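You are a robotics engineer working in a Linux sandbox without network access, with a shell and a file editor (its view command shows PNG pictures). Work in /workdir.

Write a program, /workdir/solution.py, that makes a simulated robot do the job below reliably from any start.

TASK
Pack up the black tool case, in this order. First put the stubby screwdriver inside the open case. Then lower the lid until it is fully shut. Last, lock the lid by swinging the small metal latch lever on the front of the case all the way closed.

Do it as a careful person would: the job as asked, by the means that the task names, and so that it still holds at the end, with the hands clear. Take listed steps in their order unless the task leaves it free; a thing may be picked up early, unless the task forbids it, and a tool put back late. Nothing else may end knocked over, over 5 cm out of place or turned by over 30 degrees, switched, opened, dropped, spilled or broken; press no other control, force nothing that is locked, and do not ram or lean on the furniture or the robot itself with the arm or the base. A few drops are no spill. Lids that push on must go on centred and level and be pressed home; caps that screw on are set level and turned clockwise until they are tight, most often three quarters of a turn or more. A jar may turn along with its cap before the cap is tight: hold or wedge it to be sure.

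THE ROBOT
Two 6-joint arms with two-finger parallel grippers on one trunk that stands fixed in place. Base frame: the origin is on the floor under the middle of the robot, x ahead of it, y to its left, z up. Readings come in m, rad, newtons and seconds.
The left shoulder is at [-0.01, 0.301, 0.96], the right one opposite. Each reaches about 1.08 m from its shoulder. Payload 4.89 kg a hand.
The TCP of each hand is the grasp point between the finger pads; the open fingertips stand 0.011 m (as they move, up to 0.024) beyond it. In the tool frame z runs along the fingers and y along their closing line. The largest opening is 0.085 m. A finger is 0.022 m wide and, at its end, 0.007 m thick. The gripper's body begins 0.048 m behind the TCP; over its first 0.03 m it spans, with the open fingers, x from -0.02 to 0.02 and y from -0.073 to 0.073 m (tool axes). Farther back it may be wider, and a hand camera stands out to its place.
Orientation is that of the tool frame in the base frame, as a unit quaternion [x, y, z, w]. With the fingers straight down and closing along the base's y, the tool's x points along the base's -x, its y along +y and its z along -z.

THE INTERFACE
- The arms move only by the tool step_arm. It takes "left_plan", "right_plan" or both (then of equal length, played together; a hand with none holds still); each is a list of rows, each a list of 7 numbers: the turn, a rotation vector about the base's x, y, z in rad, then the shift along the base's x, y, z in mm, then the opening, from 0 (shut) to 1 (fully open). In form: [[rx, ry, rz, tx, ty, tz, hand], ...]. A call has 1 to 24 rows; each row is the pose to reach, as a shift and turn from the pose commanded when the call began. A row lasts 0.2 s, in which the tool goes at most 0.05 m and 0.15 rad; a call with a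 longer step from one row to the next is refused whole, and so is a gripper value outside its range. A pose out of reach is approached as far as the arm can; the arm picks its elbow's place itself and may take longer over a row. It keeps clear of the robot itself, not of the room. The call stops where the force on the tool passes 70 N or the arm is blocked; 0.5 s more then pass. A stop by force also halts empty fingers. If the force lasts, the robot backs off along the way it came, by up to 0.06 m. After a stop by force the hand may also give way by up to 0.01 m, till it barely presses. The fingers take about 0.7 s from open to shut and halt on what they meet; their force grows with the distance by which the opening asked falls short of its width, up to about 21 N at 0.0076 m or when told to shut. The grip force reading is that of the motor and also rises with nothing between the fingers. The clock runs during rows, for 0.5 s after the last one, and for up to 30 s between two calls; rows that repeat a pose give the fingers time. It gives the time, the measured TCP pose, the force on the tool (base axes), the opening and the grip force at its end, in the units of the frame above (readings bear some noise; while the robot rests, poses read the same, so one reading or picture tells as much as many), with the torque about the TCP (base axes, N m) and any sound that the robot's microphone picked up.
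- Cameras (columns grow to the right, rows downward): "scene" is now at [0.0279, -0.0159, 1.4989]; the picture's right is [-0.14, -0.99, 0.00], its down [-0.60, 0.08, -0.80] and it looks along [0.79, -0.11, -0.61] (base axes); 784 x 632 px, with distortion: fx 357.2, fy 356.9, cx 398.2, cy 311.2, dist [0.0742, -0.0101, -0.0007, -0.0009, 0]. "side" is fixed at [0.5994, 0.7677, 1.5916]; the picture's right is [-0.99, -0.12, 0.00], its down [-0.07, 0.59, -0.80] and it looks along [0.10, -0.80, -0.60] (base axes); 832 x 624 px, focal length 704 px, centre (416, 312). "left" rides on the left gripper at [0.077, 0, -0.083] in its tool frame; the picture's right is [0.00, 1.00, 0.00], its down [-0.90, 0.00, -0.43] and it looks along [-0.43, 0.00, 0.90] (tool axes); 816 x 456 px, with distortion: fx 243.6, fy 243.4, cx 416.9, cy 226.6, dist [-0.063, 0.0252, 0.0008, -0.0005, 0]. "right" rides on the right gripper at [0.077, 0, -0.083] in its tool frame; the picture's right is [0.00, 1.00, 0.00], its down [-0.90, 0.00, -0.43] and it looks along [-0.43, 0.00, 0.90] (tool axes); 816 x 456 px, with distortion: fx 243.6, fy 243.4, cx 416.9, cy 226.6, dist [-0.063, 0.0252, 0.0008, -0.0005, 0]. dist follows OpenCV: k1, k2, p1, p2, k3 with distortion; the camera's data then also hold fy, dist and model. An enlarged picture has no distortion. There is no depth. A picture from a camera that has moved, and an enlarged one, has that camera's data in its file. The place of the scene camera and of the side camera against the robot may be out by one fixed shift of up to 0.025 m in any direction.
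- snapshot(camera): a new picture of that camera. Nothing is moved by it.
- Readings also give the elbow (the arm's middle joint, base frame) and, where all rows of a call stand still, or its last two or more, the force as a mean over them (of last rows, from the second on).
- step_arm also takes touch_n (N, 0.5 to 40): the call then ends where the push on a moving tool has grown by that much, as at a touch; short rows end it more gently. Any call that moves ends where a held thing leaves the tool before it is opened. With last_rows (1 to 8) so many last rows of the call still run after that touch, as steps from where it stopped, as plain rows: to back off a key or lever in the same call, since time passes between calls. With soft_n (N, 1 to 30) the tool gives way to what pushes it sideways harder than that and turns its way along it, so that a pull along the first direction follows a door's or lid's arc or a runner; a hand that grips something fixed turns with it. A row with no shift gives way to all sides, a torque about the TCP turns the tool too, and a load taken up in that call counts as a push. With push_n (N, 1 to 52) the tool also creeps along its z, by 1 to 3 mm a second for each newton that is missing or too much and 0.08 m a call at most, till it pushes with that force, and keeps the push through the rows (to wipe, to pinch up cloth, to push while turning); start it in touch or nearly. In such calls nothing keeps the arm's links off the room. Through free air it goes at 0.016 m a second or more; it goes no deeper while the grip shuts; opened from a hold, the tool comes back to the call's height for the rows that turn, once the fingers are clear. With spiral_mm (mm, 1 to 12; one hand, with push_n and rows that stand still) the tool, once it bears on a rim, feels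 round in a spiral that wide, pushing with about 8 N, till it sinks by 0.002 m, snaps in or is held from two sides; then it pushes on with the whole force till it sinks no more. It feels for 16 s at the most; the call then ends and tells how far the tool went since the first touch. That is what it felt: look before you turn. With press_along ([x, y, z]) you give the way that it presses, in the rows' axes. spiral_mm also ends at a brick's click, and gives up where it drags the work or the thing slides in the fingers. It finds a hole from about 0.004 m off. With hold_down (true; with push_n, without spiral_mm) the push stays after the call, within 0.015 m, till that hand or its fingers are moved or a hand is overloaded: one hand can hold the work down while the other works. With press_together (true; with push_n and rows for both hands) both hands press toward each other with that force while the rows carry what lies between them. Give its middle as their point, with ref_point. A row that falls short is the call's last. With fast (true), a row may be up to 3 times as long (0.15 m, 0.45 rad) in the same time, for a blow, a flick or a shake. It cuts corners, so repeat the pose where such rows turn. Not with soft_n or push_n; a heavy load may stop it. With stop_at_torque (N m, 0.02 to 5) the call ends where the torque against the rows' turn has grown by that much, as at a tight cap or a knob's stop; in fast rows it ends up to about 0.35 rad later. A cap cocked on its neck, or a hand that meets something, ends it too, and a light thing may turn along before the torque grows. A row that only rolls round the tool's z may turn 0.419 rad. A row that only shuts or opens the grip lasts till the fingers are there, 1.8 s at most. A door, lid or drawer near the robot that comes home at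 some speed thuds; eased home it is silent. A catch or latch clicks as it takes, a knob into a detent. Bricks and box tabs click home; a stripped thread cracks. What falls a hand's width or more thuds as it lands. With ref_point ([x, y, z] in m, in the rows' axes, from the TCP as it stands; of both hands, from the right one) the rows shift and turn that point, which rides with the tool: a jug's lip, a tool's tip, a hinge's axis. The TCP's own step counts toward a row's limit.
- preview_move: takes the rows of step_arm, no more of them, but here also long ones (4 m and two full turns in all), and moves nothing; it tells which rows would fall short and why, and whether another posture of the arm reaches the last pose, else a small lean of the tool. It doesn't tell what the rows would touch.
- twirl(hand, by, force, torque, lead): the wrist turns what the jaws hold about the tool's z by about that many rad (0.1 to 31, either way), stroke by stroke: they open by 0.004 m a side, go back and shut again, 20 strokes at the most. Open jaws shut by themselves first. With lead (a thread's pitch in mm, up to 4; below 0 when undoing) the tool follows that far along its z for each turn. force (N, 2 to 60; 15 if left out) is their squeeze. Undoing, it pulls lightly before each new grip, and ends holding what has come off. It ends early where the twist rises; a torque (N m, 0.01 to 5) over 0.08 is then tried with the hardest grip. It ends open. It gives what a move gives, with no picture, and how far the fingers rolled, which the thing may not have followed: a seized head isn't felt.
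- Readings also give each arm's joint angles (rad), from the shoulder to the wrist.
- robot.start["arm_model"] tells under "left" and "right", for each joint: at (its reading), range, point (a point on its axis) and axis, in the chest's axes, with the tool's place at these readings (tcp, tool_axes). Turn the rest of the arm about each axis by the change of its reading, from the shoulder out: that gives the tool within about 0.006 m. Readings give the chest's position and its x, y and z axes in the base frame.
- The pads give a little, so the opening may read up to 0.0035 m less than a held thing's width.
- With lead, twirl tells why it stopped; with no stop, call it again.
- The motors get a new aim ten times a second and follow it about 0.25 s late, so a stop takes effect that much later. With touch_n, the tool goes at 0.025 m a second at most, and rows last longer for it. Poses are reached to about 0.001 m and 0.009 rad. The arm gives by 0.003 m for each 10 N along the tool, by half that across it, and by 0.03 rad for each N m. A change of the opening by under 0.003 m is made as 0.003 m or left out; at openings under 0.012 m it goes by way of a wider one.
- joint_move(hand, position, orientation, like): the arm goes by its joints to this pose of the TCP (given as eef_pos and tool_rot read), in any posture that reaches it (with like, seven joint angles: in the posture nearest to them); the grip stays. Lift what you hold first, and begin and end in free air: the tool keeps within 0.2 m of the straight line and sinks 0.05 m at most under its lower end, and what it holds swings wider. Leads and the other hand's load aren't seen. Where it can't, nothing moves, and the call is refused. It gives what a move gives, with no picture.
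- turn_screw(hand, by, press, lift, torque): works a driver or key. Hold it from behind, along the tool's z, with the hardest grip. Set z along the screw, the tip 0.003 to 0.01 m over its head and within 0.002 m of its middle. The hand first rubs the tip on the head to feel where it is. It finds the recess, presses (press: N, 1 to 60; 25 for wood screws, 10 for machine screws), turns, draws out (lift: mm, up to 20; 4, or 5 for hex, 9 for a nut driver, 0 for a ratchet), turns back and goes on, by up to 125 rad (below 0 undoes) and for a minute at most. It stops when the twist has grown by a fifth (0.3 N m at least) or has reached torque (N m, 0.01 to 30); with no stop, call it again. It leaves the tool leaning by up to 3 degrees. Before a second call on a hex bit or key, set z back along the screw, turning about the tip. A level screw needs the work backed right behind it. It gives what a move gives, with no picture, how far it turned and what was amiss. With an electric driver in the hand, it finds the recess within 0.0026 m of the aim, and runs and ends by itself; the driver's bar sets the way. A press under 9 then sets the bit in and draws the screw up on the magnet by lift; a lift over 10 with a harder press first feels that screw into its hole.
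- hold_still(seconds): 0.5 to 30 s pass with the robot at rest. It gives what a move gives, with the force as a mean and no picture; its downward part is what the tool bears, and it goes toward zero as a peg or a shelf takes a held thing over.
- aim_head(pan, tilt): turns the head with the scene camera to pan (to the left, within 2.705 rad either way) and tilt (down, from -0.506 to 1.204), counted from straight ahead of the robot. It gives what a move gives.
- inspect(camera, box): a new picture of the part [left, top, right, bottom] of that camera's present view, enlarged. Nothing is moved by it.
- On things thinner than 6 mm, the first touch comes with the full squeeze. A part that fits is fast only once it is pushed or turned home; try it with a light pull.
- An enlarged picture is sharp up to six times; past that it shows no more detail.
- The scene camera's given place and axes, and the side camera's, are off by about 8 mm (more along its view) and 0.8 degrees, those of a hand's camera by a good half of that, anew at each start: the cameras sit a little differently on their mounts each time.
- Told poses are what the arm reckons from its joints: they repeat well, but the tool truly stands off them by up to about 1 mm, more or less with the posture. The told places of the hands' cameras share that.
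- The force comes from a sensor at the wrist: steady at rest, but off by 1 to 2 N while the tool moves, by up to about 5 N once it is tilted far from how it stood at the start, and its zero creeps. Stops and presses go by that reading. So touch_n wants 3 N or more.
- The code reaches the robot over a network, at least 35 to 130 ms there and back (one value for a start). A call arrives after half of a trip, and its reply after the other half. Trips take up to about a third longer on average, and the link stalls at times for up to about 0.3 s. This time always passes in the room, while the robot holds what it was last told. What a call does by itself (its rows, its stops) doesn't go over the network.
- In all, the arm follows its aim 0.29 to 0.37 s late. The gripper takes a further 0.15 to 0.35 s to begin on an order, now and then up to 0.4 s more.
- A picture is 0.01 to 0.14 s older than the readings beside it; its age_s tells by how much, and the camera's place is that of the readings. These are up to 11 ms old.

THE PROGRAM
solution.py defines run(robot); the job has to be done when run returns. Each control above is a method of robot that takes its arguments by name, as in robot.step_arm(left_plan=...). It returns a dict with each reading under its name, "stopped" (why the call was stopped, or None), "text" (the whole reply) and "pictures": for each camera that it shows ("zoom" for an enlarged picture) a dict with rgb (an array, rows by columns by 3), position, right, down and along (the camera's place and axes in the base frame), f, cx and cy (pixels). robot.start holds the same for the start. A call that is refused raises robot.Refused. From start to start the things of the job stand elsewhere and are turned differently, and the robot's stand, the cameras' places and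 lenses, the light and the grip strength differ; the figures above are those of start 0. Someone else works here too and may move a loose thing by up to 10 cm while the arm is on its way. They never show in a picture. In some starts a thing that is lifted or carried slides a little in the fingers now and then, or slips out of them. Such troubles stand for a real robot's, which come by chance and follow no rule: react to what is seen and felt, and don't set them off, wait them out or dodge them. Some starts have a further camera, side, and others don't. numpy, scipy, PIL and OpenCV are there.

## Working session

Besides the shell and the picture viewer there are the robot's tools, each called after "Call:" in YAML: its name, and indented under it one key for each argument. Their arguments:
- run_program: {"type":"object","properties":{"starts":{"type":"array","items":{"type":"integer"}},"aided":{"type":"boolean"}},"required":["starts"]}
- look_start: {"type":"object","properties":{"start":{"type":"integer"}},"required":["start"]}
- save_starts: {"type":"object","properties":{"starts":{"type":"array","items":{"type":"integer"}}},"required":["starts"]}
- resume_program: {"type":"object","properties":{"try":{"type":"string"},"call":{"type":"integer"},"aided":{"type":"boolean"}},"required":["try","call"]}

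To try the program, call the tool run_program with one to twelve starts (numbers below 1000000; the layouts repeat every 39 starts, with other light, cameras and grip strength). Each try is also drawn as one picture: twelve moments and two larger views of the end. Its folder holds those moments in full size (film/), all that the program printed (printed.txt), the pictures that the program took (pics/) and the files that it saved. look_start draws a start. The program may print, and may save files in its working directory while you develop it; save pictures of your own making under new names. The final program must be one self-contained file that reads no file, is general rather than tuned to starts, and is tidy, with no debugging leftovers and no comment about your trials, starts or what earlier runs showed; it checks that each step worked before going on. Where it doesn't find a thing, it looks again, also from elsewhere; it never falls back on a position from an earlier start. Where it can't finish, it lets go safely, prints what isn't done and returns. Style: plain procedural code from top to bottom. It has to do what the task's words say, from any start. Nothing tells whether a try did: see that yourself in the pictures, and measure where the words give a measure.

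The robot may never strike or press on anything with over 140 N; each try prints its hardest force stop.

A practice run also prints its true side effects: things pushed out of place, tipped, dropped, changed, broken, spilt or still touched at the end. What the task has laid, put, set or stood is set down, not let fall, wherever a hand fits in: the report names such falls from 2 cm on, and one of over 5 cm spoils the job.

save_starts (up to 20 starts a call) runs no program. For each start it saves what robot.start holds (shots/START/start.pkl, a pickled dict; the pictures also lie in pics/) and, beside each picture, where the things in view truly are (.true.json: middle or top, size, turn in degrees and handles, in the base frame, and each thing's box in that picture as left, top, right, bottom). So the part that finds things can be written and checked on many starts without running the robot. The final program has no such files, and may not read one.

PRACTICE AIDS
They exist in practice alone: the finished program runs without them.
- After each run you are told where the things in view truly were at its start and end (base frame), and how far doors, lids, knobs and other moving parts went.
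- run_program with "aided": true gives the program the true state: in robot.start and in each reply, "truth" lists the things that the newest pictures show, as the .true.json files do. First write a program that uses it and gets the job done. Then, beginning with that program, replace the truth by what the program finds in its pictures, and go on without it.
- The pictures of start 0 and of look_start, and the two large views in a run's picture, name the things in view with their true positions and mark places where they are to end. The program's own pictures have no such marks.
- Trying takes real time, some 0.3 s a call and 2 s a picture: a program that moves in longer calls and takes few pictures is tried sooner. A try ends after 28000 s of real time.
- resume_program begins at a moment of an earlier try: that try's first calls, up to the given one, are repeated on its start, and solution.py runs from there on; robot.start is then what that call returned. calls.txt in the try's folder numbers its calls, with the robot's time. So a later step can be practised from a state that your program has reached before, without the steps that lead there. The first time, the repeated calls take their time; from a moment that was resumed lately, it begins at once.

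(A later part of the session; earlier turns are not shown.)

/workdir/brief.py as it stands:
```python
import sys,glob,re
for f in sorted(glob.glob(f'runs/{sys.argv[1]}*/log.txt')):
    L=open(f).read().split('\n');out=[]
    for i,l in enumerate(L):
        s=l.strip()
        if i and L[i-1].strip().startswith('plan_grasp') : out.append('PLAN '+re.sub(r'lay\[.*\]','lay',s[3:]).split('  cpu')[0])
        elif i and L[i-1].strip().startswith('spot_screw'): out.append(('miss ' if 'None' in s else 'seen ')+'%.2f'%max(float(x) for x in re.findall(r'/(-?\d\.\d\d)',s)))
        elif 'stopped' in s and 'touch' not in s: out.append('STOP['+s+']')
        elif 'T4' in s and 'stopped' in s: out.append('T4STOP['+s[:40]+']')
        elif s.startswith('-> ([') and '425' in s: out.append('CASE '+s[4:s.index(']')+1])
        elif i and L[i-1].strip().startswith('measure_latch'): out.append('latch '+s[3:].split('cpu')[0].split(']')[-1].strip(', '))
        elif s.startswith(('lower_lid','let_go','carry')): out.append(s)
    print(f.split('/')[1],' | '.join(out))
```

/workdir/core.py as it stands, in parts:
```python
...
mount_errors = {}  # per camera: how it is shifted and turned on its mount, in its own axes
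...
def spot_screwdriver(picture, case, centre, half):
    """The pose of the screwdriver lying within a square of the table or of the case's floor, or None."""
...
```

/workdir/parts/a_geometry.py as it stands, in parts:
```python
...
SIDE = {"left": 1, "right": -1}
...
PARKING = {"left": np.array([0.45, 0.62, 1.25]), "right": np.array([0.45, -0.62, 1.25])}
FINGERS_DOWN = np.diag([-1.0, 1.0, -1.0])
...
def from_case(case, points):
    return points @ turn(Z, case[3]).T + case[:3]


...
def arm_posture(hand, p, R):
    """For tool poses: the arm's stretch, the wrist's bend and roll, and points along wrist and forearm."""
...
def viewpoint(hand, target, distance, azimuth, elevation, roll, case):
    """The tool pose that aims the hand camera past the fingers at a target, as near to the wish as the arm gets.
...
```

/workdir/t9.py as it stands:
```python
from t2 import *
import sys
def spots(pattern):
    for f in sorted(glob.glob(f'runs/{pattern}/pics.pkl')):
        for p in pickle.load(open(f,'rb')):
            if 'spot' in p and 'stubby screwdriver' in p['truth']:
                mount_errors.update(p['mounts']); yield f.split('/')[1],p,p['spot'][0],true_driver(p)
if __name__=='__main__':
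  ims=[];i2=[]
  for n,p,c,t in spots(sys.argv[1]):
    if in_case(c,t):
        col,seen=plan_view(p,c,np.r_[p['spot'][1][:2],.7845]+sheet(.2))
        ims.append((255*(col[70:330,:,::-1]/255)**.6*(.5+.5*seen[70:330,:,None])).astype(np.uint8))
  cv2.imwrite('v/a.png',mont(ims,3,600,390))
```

```bash
cd /workdir && python3 brief.py 009
```

```text
009_start0 CASE [ 0.9693 -0.1507  0.7593 -0.001   1.397 ] | seen 0.48 | seen 0.52 | PLAN left/grip pitch30 lean0 skew0 depth13 cost1.1 lay lean10 | seen 0.52 | carry | let_go | seen 0.49 | lower_lid | latch 1.3963) 0.67 | latch 0.0000) 0.72
009_start14 CASE [ 0.8709 -0.0498  0.7597  0.0016  1.3964] | seen 0.57 | seen 0.64 | PLAN left/grip pitch0 lean0 skew-0 depth9 cost0.0 lay lean0 | seen 0.51 | carry | let_go | seen 0.64 | lower_lid | latch 1.3963) 0.70 | latch 0.0000) 0.73
009_start15 CASE [ 0.8688 -0.0983  0.7605  0.0016  1.3953] | seen 0.40 | seen 0.44 | PLAN left/grip pitch-30 lean0 skew20 depth13 cost3.1 lay lean0 | seen 0.39 | carry | let_go | seen 0.46 | lower_lid | latch 1.4137) 0.70 | latch 0.0000) 0.72
009_start17 CASE [ 0.9205 -0.1998  0.7591  0.0002  1.3961] | seen 0.54 | seen 0.52 | PLAN left/grip pitch20 lean0 skew0 depth12 cost0.5 lay lean10 | seen 0.54 | seen 0.56 | PLAN left/grip pitch20 lean0 skew-0 depth12 cost0.5 lay lean10 | seen 0.69 | carry | let_go | seen 0.47 | lower_lid | latch 1.4137) 0.72 | latch 0.0000) 0.72
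009_start18 CASE [ 0.9198 -0.1509  0.759  -0.0011  1.3965] | seen 0.44 | seen 0.55 | PLAN left/grip pitch30 lean0 skew-0 depth13 cost1.1 lay lean0 | seen 0.50 | seen 0.51 | PLAN left/grip pitch30 lean0 skew-0 depth13 cost1.1 lay lean0 | seen 0.45 | STOP[165.1 L 7  [1.0163 0.2012 0.8217] F [2.8, 1.2, -2.8] w 0.0 stopped in row 7 (left hand): the held thing left the tool] | seen 0.47 | PLAN left/grip pitch30 lean0 skew-0 depth13 cost1.1 lay lean0 | seen 0.46 | STOP[208.9 L 7  [0.9935 0.1839 0.8217] F [3.2, 1.7, -1.4] w 0.0 stopped in row 6 (left hand): the held thing left the tool] | seen 0.45 | PLAN left/grip pitch30 lean0 skew-0 depth13 cost8.1 lay lean0 | seen 0.50 | carry | let_go | seen 0.47 | lower_lid | latch 1.3963) 0.71 | latch 0.0000) 0.73
009_start19 CASE [ 0.7721 -0.1001  0.7593  0.0026  1.3963] | seen 0.40 | seen 0.60 | PLAN left/grip pitch-20 lean0 skew-10 depth12 cost1.6 lay lean0 | seen 0.72 | carry | let_go | seen 0.43 | lower_lid | latch 1.3963) 0.71 | latch 0.0000) 0.73
009_start2 CASE [ 0.7705 -0.1504  0.7585  0.0009  1.3973] | seen 0.42 | seen 0.61 | PLAN left/grip pitch0 lean-4 skew0 depth11 cost0.3 lay lean0 | miss 0.25 | seen 0.48 | PLAN left/grip pitch0 lean-4 skew-0 depth11 cost0.5 lay lean0 | seen 0.43 | carry | let_go | seen 0.44 | lower_lid | latch 1.4137) 0.71 | latch 0.0175) 0.73
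009_start33 CASE [ 0.8195 -0.1493  0.7595  0.0012  1.3981] | seen 0.47 | seen 0.48 | PLAN left/grip pitch-30 lean0 skew-20 depth13 cost4.0 lay lean0 | seen 0.65 | carry | let_go | seen 0.45 | lower_lid | latch 1.3963) 0.72 | latch 0.0000) 0.73
009_start35 CASE [ 0.8191 -0.1     0.7593  0.0011  1.3969] | seen 0.55 | seen 0.56 | PLAN left/grip pitch-10 lean0 skew0 depth11 cost0.1 lay lean0 | seen 0.56 | carry | STOP[129.1 L 24  [0.8826 0.3826 0.9025] F [0.7, 0.0, -0.4] w 0.0 stopped in row 5 (left hand): the held thing left the tool] | seen 0.52 | PLAN left/grip pitch10 lean0 skew0 depth11 cost0.1 lay lean0 | seen 0.49 | carry | let_go | seen 0.49 | lower_lid | latch 1.3963) 0.72 | latch 0.0000) 0.71
009_start37 CASE [ 0.821  -0.1003  0.7588  0.0019  1.3969] | seen 0.59 | seen 0.65 | PLAN left/grip pitch0 lean0 skew0 depth9 cost0.0 lay lean0 | seen 0.62 | carry | let_go | seen 0.45 | lower_lid | latch 1.4137) 0.72 | latch 0.0000) 0.72
009_start4 CASE [ 0.92   -0.1508  0.759  -0.0005  1.3972] | seen 0.41 | seen 0.52 | PLAN right/grip pitch-10 lean0 skew0 depth11 cost0.1 lay lean0 | seen 0.45 | seen 0.57 | PLAN right/grip pitch-10 lean0 skew10 depth11 cost0.9 lay lean0 | seen 0.48 | carry | let_go | seen 0.53 | lower_lid | latch 1.4137) 0.72 | latch 0.0000) 0.72
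009_start8 CASE [ 0.9704 -0.1502  0.7594 -0.0011  1.3972] | seen 0.55 | seen 0.62 | PLAN left/grip pitch30 lean0 skew0 depth13 cost1.1 lay lean10 | seen 0.61 | seen 0.42 | PLAN left/grip pitch30 lean0 skew-0 depth13 cost1.1 lay lean10 | seen 0.50 | carry | let_go | seen 0.51 | lower_lid | latch 1.3963) 0.73 | latch 0.0000) 0.73
```

```bash
cd /workdir && for s in 18 35; do echo == $s; sed -n '/^  pick_up/,/^shut_lid/p' runs/009_start$s/log.txt | grep "TRUTH\| w 0\|pick_up\|carry" | sed "s/'stubby screwdriver', //; s/stopped in row//" | cut -c1-120 | head -48; done; for s in 2 4 8 17; do echo == $s; sed -n '1,/carry/p' runs/009_start$s/log.txt | grep -A1 "TRUTH.*stubby" | sed "s/'stubby screwdriver', //" | cut -c1-80 | grep -v '^--' | head -8; done
```

```text
== 18
  pick_up 
    114.0 L 24  [0.9497 0.2666 0.9083] F [1.6, 0.4, -3.1] w 0.0583  
    TRUTH [26.0, 0, [[1.039, 0.213, 0.776]]]
    118.6 L 20  [0.9574 0.2331 0.8562] F [2.3, 1.5, -2.7] w 0.0583  
    129.0 L 24  [0.9302 0.2799 0.9679] F [0.0, 0.2, -1.7] w 0.0851  
    132.8 L 16  [0.9153 0.307  1.0303] F [0.0, -0.8, -1.5] w 0.0851  
  pick_up 
    145.8 L 24  [0.9672 0.2325 0.9189] F [1.5, 1.0, -1.7] w 0.0583  
    149.6 L 16  [0.9964 0.1905 0.8565] F [2.9, 1.4, -3.4] w 0.0583  
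    156.0 L 3  [0.9964 0.1905 0.8565] F [3.0, 1.2, -3.3] w 0.0583  
    161.2 L 23 T4 [1.0341 0.2112 0.7871] F [1.9, 0.8, -2.2] w 0.0583  
    TRUTH [26.0, 1, [[1.039, 0.213, 0.776]]]
    163.0 L 3  [1.0341 0.2112 0.7872] F [2.1, 0.4, -2.4] w 0.0361  
    TRUTH [27.0, 22, [[1.014, 0.196, 0.776]]]
    165.1 L 7  [1.0163 0.2012 0.8217] F [2.8, 1.2, -2.8] w 0.0  7 (left hand): the held thing left the tool 
    171.8 L 24  [0.9741 0.2409 0.9425] F [1.1, 0.0, -2.3] w 0.0851  
    176.3 L 19  [0.945  0.2691 1.0262] F [0.4, 0.8, -2.2] w 0.0851  
  pick_up 
    190.1 L 24  [0.963  0.2123 0.9263] F [1.5, 0.5, -1.8] w 0.0583  
    194.5 L 19  [0.9749 0.173  0.8563] F [2.0, 1.4, -2.2] w 0.0583  
    200.0 L 3  [0.9749 0.173  0.8562] F [2.1, 1.5, -1.8] w 0.0583  
    205.2 L 23 T4 [1.0109 0.1939 0.7865] F [2.6, 1.4, -2.2] w 0.0583  
    207.1 L 3  [1.0109 0.1938 0.7866] F [2.4, 1.3, -2.3] w 0.0356  
    TRUTH [24.0, 0, [[0.997, 0.189, 0.776]]]
    208.9 L 7  [0.9935 0.1839 0.8217] F [3.2, 1.7, -1.4] w 0.0  6 (left hand): the held thing left the tool 
    215.7 L 24  [0.9509 0.2248 0.9419] F [1.5, 0.6, -3.2] w 0.0851  
    220.1 L 19  [0.9219 0.2519 1.0259] F [-0.4, -0.7, -2.0] w 0.0851  
  pick_up 
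    235.2 L 24  [0.9402 0.2053 0.9282] F [1.0, 0.7, -1.9] w 0.0583  
    239.8 L 20  [0.9538 0.1714 0.8564] F [2.4, 1.4, -2.8] w 0.0583  
    245.3 L 3  [0.9538 0.1714 0.8565] F [2.4, 1.6, -2.7] w 0.0583  
    250.5 L 23 T4 [0.993  0.1877 0.7866] F [2.5, 1.5, -2.1] w 0.0583  
    TRUTH [24.0, 1, [[0.997, 0.19, 0.776]]]
    252.3 L 3  [0.993  0.1876 0.7866] F [2.4, 1.4, -2.0] w 0.0356  
    TRUTH [24.0, 1, [[0.978, 0.182, 0.81]]]
    254.6 L 8  [0.974  0.18   0.8211] F [2.6, 1.6, -3.6] w 0.0356  
  carry 
    TRUTH [132.0, 54, [[0.897, 0.05, 1.029]]]
    260.4 L 24  [0.8902 0.0515 1.0389] F [1.5, 0.5, -4.1] w 0.0356  
    TRUTH [-51.0, 12, [[0.894, -0.123, 1.028]]]
    265.8 L 24  [ 0.8895 -0.1196  1.0388] F [0.3, 0.0, -4.3] w 0.0343  
    TRUTH [-46.0, 7, [[0.928, -0.129, 0.823]]]
    268.3 L 9  [ 0.9248 -0.1265  0.8347] F [0.0, -0.9, -3.3] w 0.0343  
    TRUTH [-46.0, 7, [[0.929, -0.129, 0.784]]]
    272.8 L 23 T3 [ 0.9261 -0.1266  0.7955] F [0.4, -0.5, -2.1] w 0.0343  20 (left hand): touch 
    TRUTH [-46.0, 0, [[0.931, -0.128, 0.784]]]
    274.5 L 3  [ 0.926  -0.1266  0.7956] F [0.0, -0.7, -2.0] w 0.0504  
    276.7 L 8  [ 0.9256 -0.1265  0.8359] F [0.0, -1.1, -3.2] w 0.0504  
== 35
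  pick_up 
    112.5 L 23  [1.0006 0.3845 0.8653] F [0.4, -0.2, 0.3] w 0.0584  
    118.1 L 3  [1.0006 0.3845 0.8653] F [0.3, -0.4, 0.4] w 0.0584  
    123.4 L 23 T4 [1.0168 0.3807 0.7867] F [0.1, -0.2, 0.2] w 0.0584  
    125.3 L 3  [1.0168 0.3806 0.7868] F [0.2, -0.6, 2.4] w 0.0356  
    TRUTH [168.0, 1, [[1.009, 0.382, 0.815]]]
    127.6 L 8  [1.0099 0.3818 0.8256] F [0.4, -0.3, -1.1] w 0.0356  
  carry 
    TRUTH [171.0, 22, [[0.973, 0.375, 0.776]]]
    129.1 L 24  [0.8826 0.3826 0.9025] F [0.7, 0.0, -0.4] w 0.0  5 (left hand): the held thing left the tool 
    132.4 L 8  [0.8849 0.3675 1.0441] F [0.1, -0.3, 0.2] w 0.0852  
  pick_up 
    145.3 L 24  [0.9435 0.376  0.9018] F [0.3, 0.0, 0.2] w 0.0584  
    147.8 L 9  [0.9577 0.3779 0.8652] F [0.0, -0.2, -0.5] w 0.0584  
    154.1 L 3  [0.9577 0.378  0.8653] F [0.1, -0.2, -0.4] w 0.0584  
    159.2 L 22 T4 [0.9703 0.376  0.7855] F [-0.1, -0.4, 0.0] w 0.0584  
    161.1 L 3  [0.9703 0.376  0.7856] F [0.0, -0.8, 0.2] w 0.0356  
    TRUTH [172.0, 21, [[0.966, 0.377, 0.816]]]
    163.2 L 7  [0.9631 0.3769 0.8256] F [-0.1, -0.1, -1.1] w 0.0356  
  carry 
    TRUTH [105.0, 13, [[0.819, -0.08, 0.825]]]
    168.8 L 24  [ 0.8185 -0.0778  0.8341] F [0.1, 0.2, -0.4] w 0.034  
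    TRUTH [105.0, 13, [[0.819, -0.08, 0.785]]]
    173.5 L 23 T3 [ 0.8188 -0.078   0.7937] F [0.8, 0.2, 0.9] w 0.034  21 (left hand): touch 
    TRUTH [105.0, 22, [[0.822, -0.08, 0.784]]]
    175.1 L 3  [ 0.8188 -0.078   0.7937] F [0.3, 0.2, 0.2] w 0.05  
    177.4 L 8  [ 0.8189 -0.078   0.8335] F [0.3, 0.5, 0.0] w 0.05  
    182.1 L 16  [ 0.8019 -0.0277  1.0396] F [0.7, -0.2, -0.3] w 0.0852  
== 2
TRUTH [17.0, 0, [[0.928, 0.152, 0.776]]]
TRUTH ['tool case lid', [[0.862, -0.15, 1.138]], 80.0]
    TRUTH [15.0, 0, [[0.865, 0.153, 0.776]]]
    110.6 L 14  [0.9265 0.1578 0.8656] F [0.3, 0.2, 0.4] w 0.0583  
    TRUTH [14.0, 1, [[0.865, 0.154, 0.776]]]
    143.9 L 3  [0.8664 0.1547 0.7859] F [-0.3, 0.1, 0.5] w 0.0348  
    TRUTH [14.0, 1, [[0.864, 0.156, 0.816]]]
    146.3 L 8  [0.8656 0.1569 0.8259] F [0.2, -0.3, -1.2] w 0.0348  
== 4
TRUTH [9.0, 0, [[0.78, 0.201, 0.776]]]
TRUTH ['tool case lid', [[1.012, -0.15, 1.138]], 80.0]
    TRUTH [-3.0, 22, [[0.772, 0.107, 0.776]]]
    133.1 R 22 T4 [0.7789 0.201  0.7863] F [-0.5, -0.9, -0.1] w 0.058  
    TRUTH [-3.0, 22, [[0.764, 0.108, 0.816]]]
    187.1 R 7  [0.7632 0.1083 0.8254] F [0.1, -1.0, -1.0] w 0.0368  
== 8
TRUTH [97.0, 0, [[0.853, 0.311, 0.776]]]
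TRUTH ['tool case lid', [[1.062, -0.15, 1.138]], 80.0]
    TRUTH [96.0, 0, [[0.875, 0.229, 0.776]]]
    125.4 L 23 T4 [0.8547 0.3068 0.7871] F [1.2, -0.8, 1.9] w 0.0585  
    TRUTH [95.0, 1, [[0.874, 0.229, 0.776]]]
    162.4 L 3  [0.8732 0.2366 0.7878] F [-0.8, 1.5, -1.4] w 0.0361  
    TRUTH [95.0, 1, [[0.871, 0.249, 0.81]]]
    164.9 L 8  [0.8702 0.2558 0.8218] F [-0.9, 1.5, -2.5] w 0.0361  
== 17
TRUTH [-90.0, 0, [[0.9, 0.176, 0.776]]]
TRUTH ['tool case lid', [[1.012, -0.2, 1.138]], 80.0]
    TRUTH [-86.0, 22, [[0.943, 0.225, 0.776]]]
    123.6 L 22 T4 [0.9005 0.1816 0.7868] F [-0.6, -0.7, 0.1] w 0.0583  
    TRUTH [-87.0, 22, [[0.944, 0.224, 0.776]]]
    160.3 L 3  [0.943  0.2286 0.787 ] F [-1.2, -0.9, 0.3] w 0.0356  
    TRUTH [-87.0, 22, [[0.943, 0.238, 0.814]]]
    162.6 L 8  [0.9423 0.2425 0.825 ] F [-1.1, -0.7, -0.6] w 0.0356  
```

```bash
cd /workdir && python3 - <<'EOF'
from t9 import *
import cProfile,pstats
S=list(spots('009_start0'))
n,p,c,t=S[2]
mount_errors.update(p['mounts'])
pr=cProfile.Profile();pr.enable();spot_screwdriver(p,c,t,.04);spot_screwdriver(p,c,t,.16);pr.disable();pstats.Stats(pr).sort_stats('cumtime').print_stats(9)
for h in SIDE:
  for cx,cy in ((.77,-.1),(.97,-.15),(.87,0)):
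    c=np.array([cx,cy,.76,0,1.396]);o=[]
    for az,el,ro in ((10, 40, -90), (40, 30, 0), (20, 70, 90)):
        t0=time.time();q,R=viewpoint(h,from_case(c,np.array([.02,0,.15])),.5,az*SIDE[h],el,ro*SIDE[h],c);o.append(round(np.degrees(arm_posture(h,q,R)['roll'])))
    print(h,cx,cy,o,round(time.time()-t0,2), np.degrees(arm_posture(h,PARKING[h],FINGERS_DOWN)['roll']))
EOF
```

```text
         114666 function calls (114650 primitive calls) in 14.199 seconds

   Ordered by: cumulative time
   List reduced from 203 to 9 due to restriction <9>

   ncalls  tottime  percall  cumtime  percall filename:lineno(function)
        2    0.012    0.006   14.199    7.100 /workdir/core.py:532(spot_screwdriver)
        8    0.454    0.057   14.169    1.771 /workdir/core.py:502(match_screwdriver)
      738    8.482    0.011    8.482    0.011 {built-in method scipy.fft._pocketfft.pypocketfft.c2c}


left 0.77 -0.1 [111, 0, -87] 0.07 -44.951899149629696
left 0.97 -0.15 [107, 3, -126] 0.07 -44.951899149629696
left 0.87 0 [100, -13, -98] 0.07 -44.951899149629696
right 0.77 -0.1 [90, -36, -72] 0.07 -44.951899149629696
right 0.97 -0.15 [86, -29, -144] 0.06 -44.951899149629696
right 0.87 0 [100, -13, -98] 0.06 -44.951899149629696
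```

```bash
cd /workdir && ls && cat build.sh && wc -l parts/* && cat parts/a_geometry.py parts/b_motion.py
```

```text
brief.py
build.sh
core.py
data.py
fits.pkl
lib0.py
mont.py
o1
parts
pics
runs
shots
solution.py
start0
summ.py
t1.py
t10.py
t11.py
t12.py
t13.py
t2.py
t3.py
t4.py
t5.py
t6.py
t7.py
t8.py
t9.py
v
vis.py
cat parts/[a-z]_*.py > core.py
if [ "$1" = dev ]; then cat core.py parts/dev_tail.py > solution.py; fi
if [ "$1" = final ]; then cp core.py solution.py; fi
  208 parts/a_geometry.py
   65 parts/b_motion.py
   64 parts/c_pictures.py
  109 parts/d_case.py
   43 parts/dev_collect.py
   53 parts/dev_tail.py
  108 parts/e_driver.py
   93 parts/f_plan.py
   99 parts/g_survey.py
   66 parts/h_stow.py
  120 parts/i_close.py
 1028 total
"""Pack the tool case: lay the stubby screwdriver in it, lower the lid, swing the latch shut."""
import cv2
import numpy as np
from scipy import ndimage
from scipy.optimize import least_squares
from scipy.signal import fftconvolve
from scipy.spatial.transform import Rotation

X, Y, Z = np.eye(3)

# The robot, in m. The left arm mirrors the right one.
SIDE = {"left": 1, "right": -1}
RIGHT_ARM_BASE = np.array([0.06, -0.42, 0.96])
ARM_STRETCH = (0.22, 0.811)  # usable distance from the shoulder to the end of the forearm
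WRIST_OFFSET, WRIST_LINK, TOOL_LENGTH = 0.134, 0.1, 0.242
SPINE_RADII = [0.06, 0.05, 0.06, 0.05, 0.06, 0.05, 0.05]  # the bulk of the wrist and the forearm
ROLL_LIMIT = 2.98
FULL_OPENING = 0.085
HAND_CAMERA = np.array([0.077, 0.0, -0.083])
PARKING = {"left": np.array([0.45, 0.62, 1.25]), "right": np.array([0.45, -0.62, 1.25])}
FINGERS_DOWN = np.diag([-1.0, 1.0, -1.0])
MOUNT_SPREAD = {"scene": np.repeat([0.012, 0.010], 3),  # how far a camera may sit shifted (m) and turned (rad)
                "left": np.repeat([0.003, 0.004], 3), "right": np.repeat([0.003, 0.004], 3)}
JOINT_PLAY = 0.0015

# The case. Its frame lies on the table under its middle, x to the hinge, z up.
# A case pose is [x, y, z, yaw, lid angle]. The lid's frame lies in the hinge.
HINGE = np.array([0.117, 0.0, 0.120])
FLOOR = np.array([0.107, 0.202, 0.008])  # half depth, half width, height
CONTENTS_TOP = 0.04
WALL_BOXES = np.array([
    [[-0.117, -0.212, 0.0], [-0.107, 0.212, 0.120]], [[0.107, -0.212, 0.0], [0.117, 0.212, 0.120]],
    [[-0.117, -0.212, 0.0], [0.117, -0.202, 0.120]], [[-0.117, 0.202, 0.0], [0.117, 0.212, 0.120]]])
FITTING_BOXES = np.array([  # carrying handle, latch
    [[-0.160, -0.072, 0.062], [-0.115, 0.072, 0.082]], [[-0.146, -0.205, 0.084], [-0.115, -0.134, 0.128]]])
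LID_BOXES = np.array([  # shell, handle
    [[-0.233, -0.211, 0.002], [-0.001, 0.211, 0.033]], [[-0.263, -0.052, 0.016], [-0.232, 0.052, 0.024]]])
LID_BAR = np.array([-0.2584, 0.0, 0.020])
BAR_OPENING = 0.024
LATCH_PIVOT = np.array([-0.122, -0.141, 0.092])
LATCH_TAB_RADIUS = 0.030
LEVER_RIM = np.array(  # points (y, z) round the closed lever and its hook, and the outward direction at each
    [[y, z, np.sign(y), 0] for y in (-0.005, 0.005) for z in (-0.007, -0.002, 0.003, 0.008, 0.044, 0.047)]
    + [[y, 0.0555, 0, 1] for y in (-0.002, 0.002, 0.009, 0.014, 0.019)]
    + [[y, 0.0485, 0, -1] for y in (0.008, 0.017, 0.020)]
    + [[-0.002, -0.010, 0, -1], [0.002, -0.010, 0, -1], [0.022, 0.052, 1, 0], [-0.005, 0.052, -1, 0]])

# The screwdriver. A screwdriver pose is [x, y, z, yaw]: the thick part of the grip, and the way to the tip.
GRIP_HEIGHT = 0.0165
GRIP_PROFILE = np.array([  # place along the axis, radius
    [-0.0215, 0.004], [-0.0195, 0.012], [-0.0165, 0.0155], [-0.012, 0.0175], [0.000, 0.0175], [0.008, 0.017],
    [0.015, 0.0155], [0.021, 0.0135], [0.027, 0.014], [0.030, 0.012], [0.0315, 0.006]])
SHAFT_PROFILE = np.array([[0.030, 0.003], [0.068, 0.003], [0.073, 0.001]])
DRIVER_SPHERES = np.array([[-0.006, 0.020], [0.016, 0.017], [0.040, 0.005], [0.055, 0.005], [0.070, 0.005]])
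TEMPLATE_MM = 78  # half the side of a plan view that holds it
BY_GRIP = {"along": 0.0, "thickness": 0.035, "opening": 0.058, "release": 0.050}
BY_SHAFT = {"along": 0.050, "thickness": 0.006, "opening": 0.019, "release": 0.016}
STAND_OFF = 0.08  # from here the hand takes its last look and goes straight in
HOVER = 0.04  # from this height it feels its way down


# ---------------------------------------------------------------- geometry

def unit(v):
    return v / np.linalg.norm(v, axis=-1, keepdims=True)


def turn(axis, angle):
    """Rotation matrix, or a stack of them for an array of angles."""
    return Rotation.from_rotvec(np.multiply.outer(angle, axis)).as_matrix()


def frame(z, x):
    """Axes with z as given and x as near as it can be to the one given."""
    z = unit(z)
    y = unit(np.cross(z, x))
    return np.stack([np.cross(y, z), y, z], axis=-1)


def grid(*values):
    """All combinations of the values, one to a row."""
    return np.stack(np.meshgrid(*values, indexing="ij"), axis=-1).reshape(-1, len(values))


def from_case(case, points):
    return points @ turn(Z, case[3]).T + case[:3]


def to_case(case, points):
    return (points - case[:3]) @ turn(Z, case[3])


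def from_lid(case, points):
    return from_case(case, points @ turn(Y, case[4]).T + HINGE)


def to_lid(case, points):
    return (to_case(case, points) - HINGE) @ turn(Y, case[4])


def box_distance(points, boxes):
    """Distance of each point from the nearest of some axis-parallel boxes."""
    return np.min([np.linalg.norm(points - np.clip(points, low, high), axis=-1) for low, high in boxes], axis=0)


def rays_hit(eye, points, boxes, as_far_as=np.inf):
    """Whether the ray from the eye (0) through each point (1) meets one of the boxes."""
    hit = np.zeros(points.shape[:-1], bool)
    for low, high in boxes:
        a, b = (low - eye) / (points - eye + 1e-12), (high - eye) / (points - eye + 1e-12)
        enter, leave = np.minimum(a, b).max(axis=-1), np.maximum(a, b).min(axis=-1)
        hit |= (enter < leave) & (leave > 0) & (enter < as_far_as)
    return hit


# ---------------------------------------------------------------- the arm's reach and bulk

def arm_posture(hand, p, R):
    """For tool poses: the arm's stretch, the wrist's bend and roll, and points along wrist and forearm."""
    mirror = np.array([1.0, -SIDE[hand], 1.0])
    x, z = R[..., 0] * mirror, R[..., 2] * mirror
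    outer = p * mirror - TOOL_LENGTH * z - RIGHT_ARM_BASE
    across = np.minimum(WRIST_OFFSET / np.hypot(outer[..., 0], outer[..., 1]), 1.0)
    pan = np.arctan2(outer[..., 1], outer[..., 0]) - np.arcsin(across)
    normal = np.stack([-np.sin(pan), np.cos(pan), np.zeros_like(pan)], axis=-1)
    link = unit(np.cross(z, normal))
    middle = outer - WRIST_LINK * link
    inner = middle - WRIST_OFFSET * normal
    spine = [outer, (outer + middle) / 2, middle, (middle + inner) / 2, inner, 0.88 * inner, 0.76 * inner]
    return {"stretch": np.linalg.norm(inner, axis=-1),
            "bend": np.arcsin(np.sum(z * normal, axis=-1)),
            "roll": np.arctan2(np.sum(np.cross(z, x) * link, axis=-1), -np.sum(x * link, axis=-1)),
            "spine": (np.stack(spine, axis=-2) + RIGHT_ARM_BASE) * mirror}


def reachable(hand, p, R, spare=0.0):
    posture = arm_posture(hand, p, R)
    return ((posture["stretch"] > ARM_STRETCH[0] + spare) & (posture["stretch"] < ARM_STRETCH[1] - spare)
            & (np.abs(posture["roll"]) < ROLL_LIMIT) & (np.abs(posture["bend"]) < 1.15))


def leaned_into_reach(hand, p, R):
    """The pose with the tool leaning toward the shoulder just enough for the arm to get there."""
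    axis = unit(np.cross(p - RIGHT_ARM_BASE * [1, -SIDE[hand], 1], Z))
    leaned = turn(axis, np.radians(np.arange(0, 46, 3))) @ R
    return p, leaned[np.argmax(reachable(hand, p, leaned, spare=0.004))]


def fingertip(width):
    """How far the fingertips stand beyond the TCP at this opening."""
    return np.sqrt(0.05715 ** 2 - (width / 2 - 0.0053) ** 2) - 0.0324


def hand_spheres(width):
    """The hand from the fingertips to the wrist as spheres [x, y, z, radius] in the tool frame."""
    half, tip = width / 2, fingertip(width)
    finger = [[x, half + 0.004, tip - 0.004, 0.005] for x in (-0.007, 0.007)]
    finger += [[0, half + 0.005, tip - 0.016, 0.011], [0, half + 0.004, tip - 0.034, 0.013],
               [0, half + 0.017, tip - 0.054, 0.015], [0, 0.038 + 0.65 * half, -0.055, 0.014],
               [0, 0.054 + 0.25 * half, -0.080, 0.012]]
    body = [[0, 0, -0.062, 0.022], [0.082, 0, -0.099, 0.020], [0.053, 0, -0.115, 0.012],
            [-0.040, 0, -0.097, 0.019], [-0.040, 0, -0.115, 0.019]]
    body += [[0, 0, z, 0.040] for z in (-0.118, -0.14, -0.165, -0.19, -0.215)]
    return np.vstack([finger, np.array(finger) * [1, -1, 1, 1], body])


def clearance(hand, p, R, spheres, case):
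    """For stacked tool poses: the gap between the case and the given tool spheres or the arm."""
    centres = np.concatenate([p[:, None] + spheres[:, :3] @ R.transpose(0, 2, 1), arm_posture(hand, p, R)["spine"]], axis=1)
    radii = np.r_[spheres[:, 3], SPINE_RADII]
    distance = np.minimum(box_distance(to_case(case, centres), np.vstack([WALL_BOXES, FITTING_BOXES])),
                          box_distance(to_lid(case, centres), LID_BOXES))
    return (distance - radii).min(axis=1)


def way_between(hand, start, end, step=0.04):
    """Poses along a straight line, the wrist rolling the way that keeps it within its range."""
    (p0, R0), (p1, R1) = start, end
    roll0, roll1 = arm_posture(hand, p0, R0)["roll"], arm_posture(hand, p1, R1)["roll"]
    count = max(1, int(np.ceil(np.linalg.norm(p1 - p0) / step)))
    while True:
        p, z = np.linspace(p0, p1, count + 1), np.linspace(R0[:, 2], R1[:, 2], count + 1)
        R = frame(z, -X + 0.3 * Z)
        missing = np.linspace(roll0, roll1, count + 1) - arm_posture(hand, p, R)["roll"]
        R = R @ turn(Z, -SIDE[hand] * missing)
        if Rotation.from_matrix(R[1:] @ R[:-1].transpose(0, 2, 1)).magnitude().max() < 0.125:
            return p[1:], R[1:]
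        count += 1


def viewpoint(hand, target, distance, azimuth, elevation, roll, case):
    """The tool pose that aims the hand camera past the fingers at a target, as near to the wish as the arm gets.

    Angles are in degrees; the azimuth counts from the robot's side of the target toward the left.
    """
    options = grid(np.arange(-80, 81, 10), np.arange(10, 86, 5), np.arange(-150, 151, 30), [0.85, 1.0, 1.15, 1.3])
    az, el, rolls = np.radians(options[:, :3]).T
    sight = np.stack([np.cos(el) * np.cos(az), -np.cos(el) * np.sin(az), -np.sin(el)], axis=-1)
    R = frame(sight, -X - Z) @ turn(Z, rolls) @ turn(Y, np.radians(12))
    p = target - distance * options[:, 3:] * sight - R @ HAND_CAMERA
    cost = (np.hypot((options[:, 0] - azimuth) * np.cos(el), options[:, 1] - elevation)
            + 0.1 * np.abs(options[:, 2] - roll) + 50 * np.abs(options[:, 3] - 1))
    best = np.argsort(cost + 1000 * ~reachable(hand, p, R, spare=0.02))[:2000]
    clear = clearance(hand, p[best], R[best], hand_spheres(FULL_OPENING), case)
    best = best[np.argmax(np.minimum(clear, 0.04))]
    return p[best], R[best]


# ---------------------------------------------------------------- moving

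readings = {}  # the newest reply of the robot
openings = {}  # per hand: the opening last asked for


def tool_pose(hand):
    return np.array(readings[f"{hand}_eef_pos"]), Rotation.from_quat(readings[f"{hand}_tool_rot"]).as_matrix()


def gap(hand):
    return readings[f"{hand}_gripper_width"]


def follow(robot, hand, p, R, **options):
    """Lead the hand through the poses and let it settle. Returns whether it got through without being stopped."""
    p0, R0 = tool_pose(hand)
    p, R = np.array([p0, *p, p[-1], p[-1]]), np.array([R0, *R, R[-1], R[-1]])
    for base in range(0, len(p) - 1, 24):
        turns = Rotation.from_matrix(R[base + 1:base + 25] @ R[base].T).as_rotvec()
        shifts = 1000 * (p[base + 1:base + 25] - p[base])
        rows = np.column_stack([turns, shifts, np.full(len(turns), openings[hand] / FULL_OPENING)])
        readings.update(robot.step_arm(**{f"{hand}_plan": rows.tolist()}, **options))
        if readings["stopped"]:
            return False
    return True


def move(robot, hand, p, R, step=0.04, **options):
    return follow(robot, hand, *way_between(hand, tool_pose(hand), (p, R), step), **options)


def set_opening(robot, hand, width):
    openings[hand] = width
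    readings.update(robot.step_arm(**{f"{hand}_plan": [[0, 0, 0, 0, 0, 0, width / FULL_OPENING]] * 3}))


def free_way(hand, start, end, spheres, case, lowest=0.0):
    """The shortest way that keeps clear of the case, rising and drawing back as far as that takes."""
    best_cost, best = np.inf, None
    for ahead, height in grid([1.0, -0.03, -0.15, -0.30], [lowest, 0.28, 0.45]):
        vias = [leaned_into_reach(hand, np.array([min(p[0], case[0] + ahead), p[1], max(p[2], case[2] + height)]), R)
                for p, R in (start, end)]
        legs = [way_between(hand, a, b) for a, b in zip([start, *vias], [*vias, end])]
        p, R = (np.concatenate(part) for part in zip(*legs))
        shortfall = np.maximum(0.03 - clearance(hand, p, R, spheres, case), 0)
        cost = len(p) + np.sum((shortfall / 0.01) ** 4) + 200 * np.sum(~reachable(hand, p, R))
        if cost < best_cost:
            best_cost, best = cost, (p, R)
    return best


def park(robot, hand, case):
    if np.linalg.norm(tool_pose(hand)[0] - PARKING[hand]) > 0.02:
        end = PARKING[hand], FINGERS_DOWN
        follow(robot, hand, *free_way(hand, tool_pose(hand), end, hand_spheres(FULL_OPENING), case, lowest=0.2))


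def travel(robot, hand, p, R, width, case):
    """Take the empty hand to a pose through free air, with the other one out of its way."""
    park(robot, "left" if hand == "right" else "right", case)
    openings[hand] = width
    return follow(robot, hand, *free_way(hand, tool_pose(hand), (p, R), hand_spheres(width), case))
```

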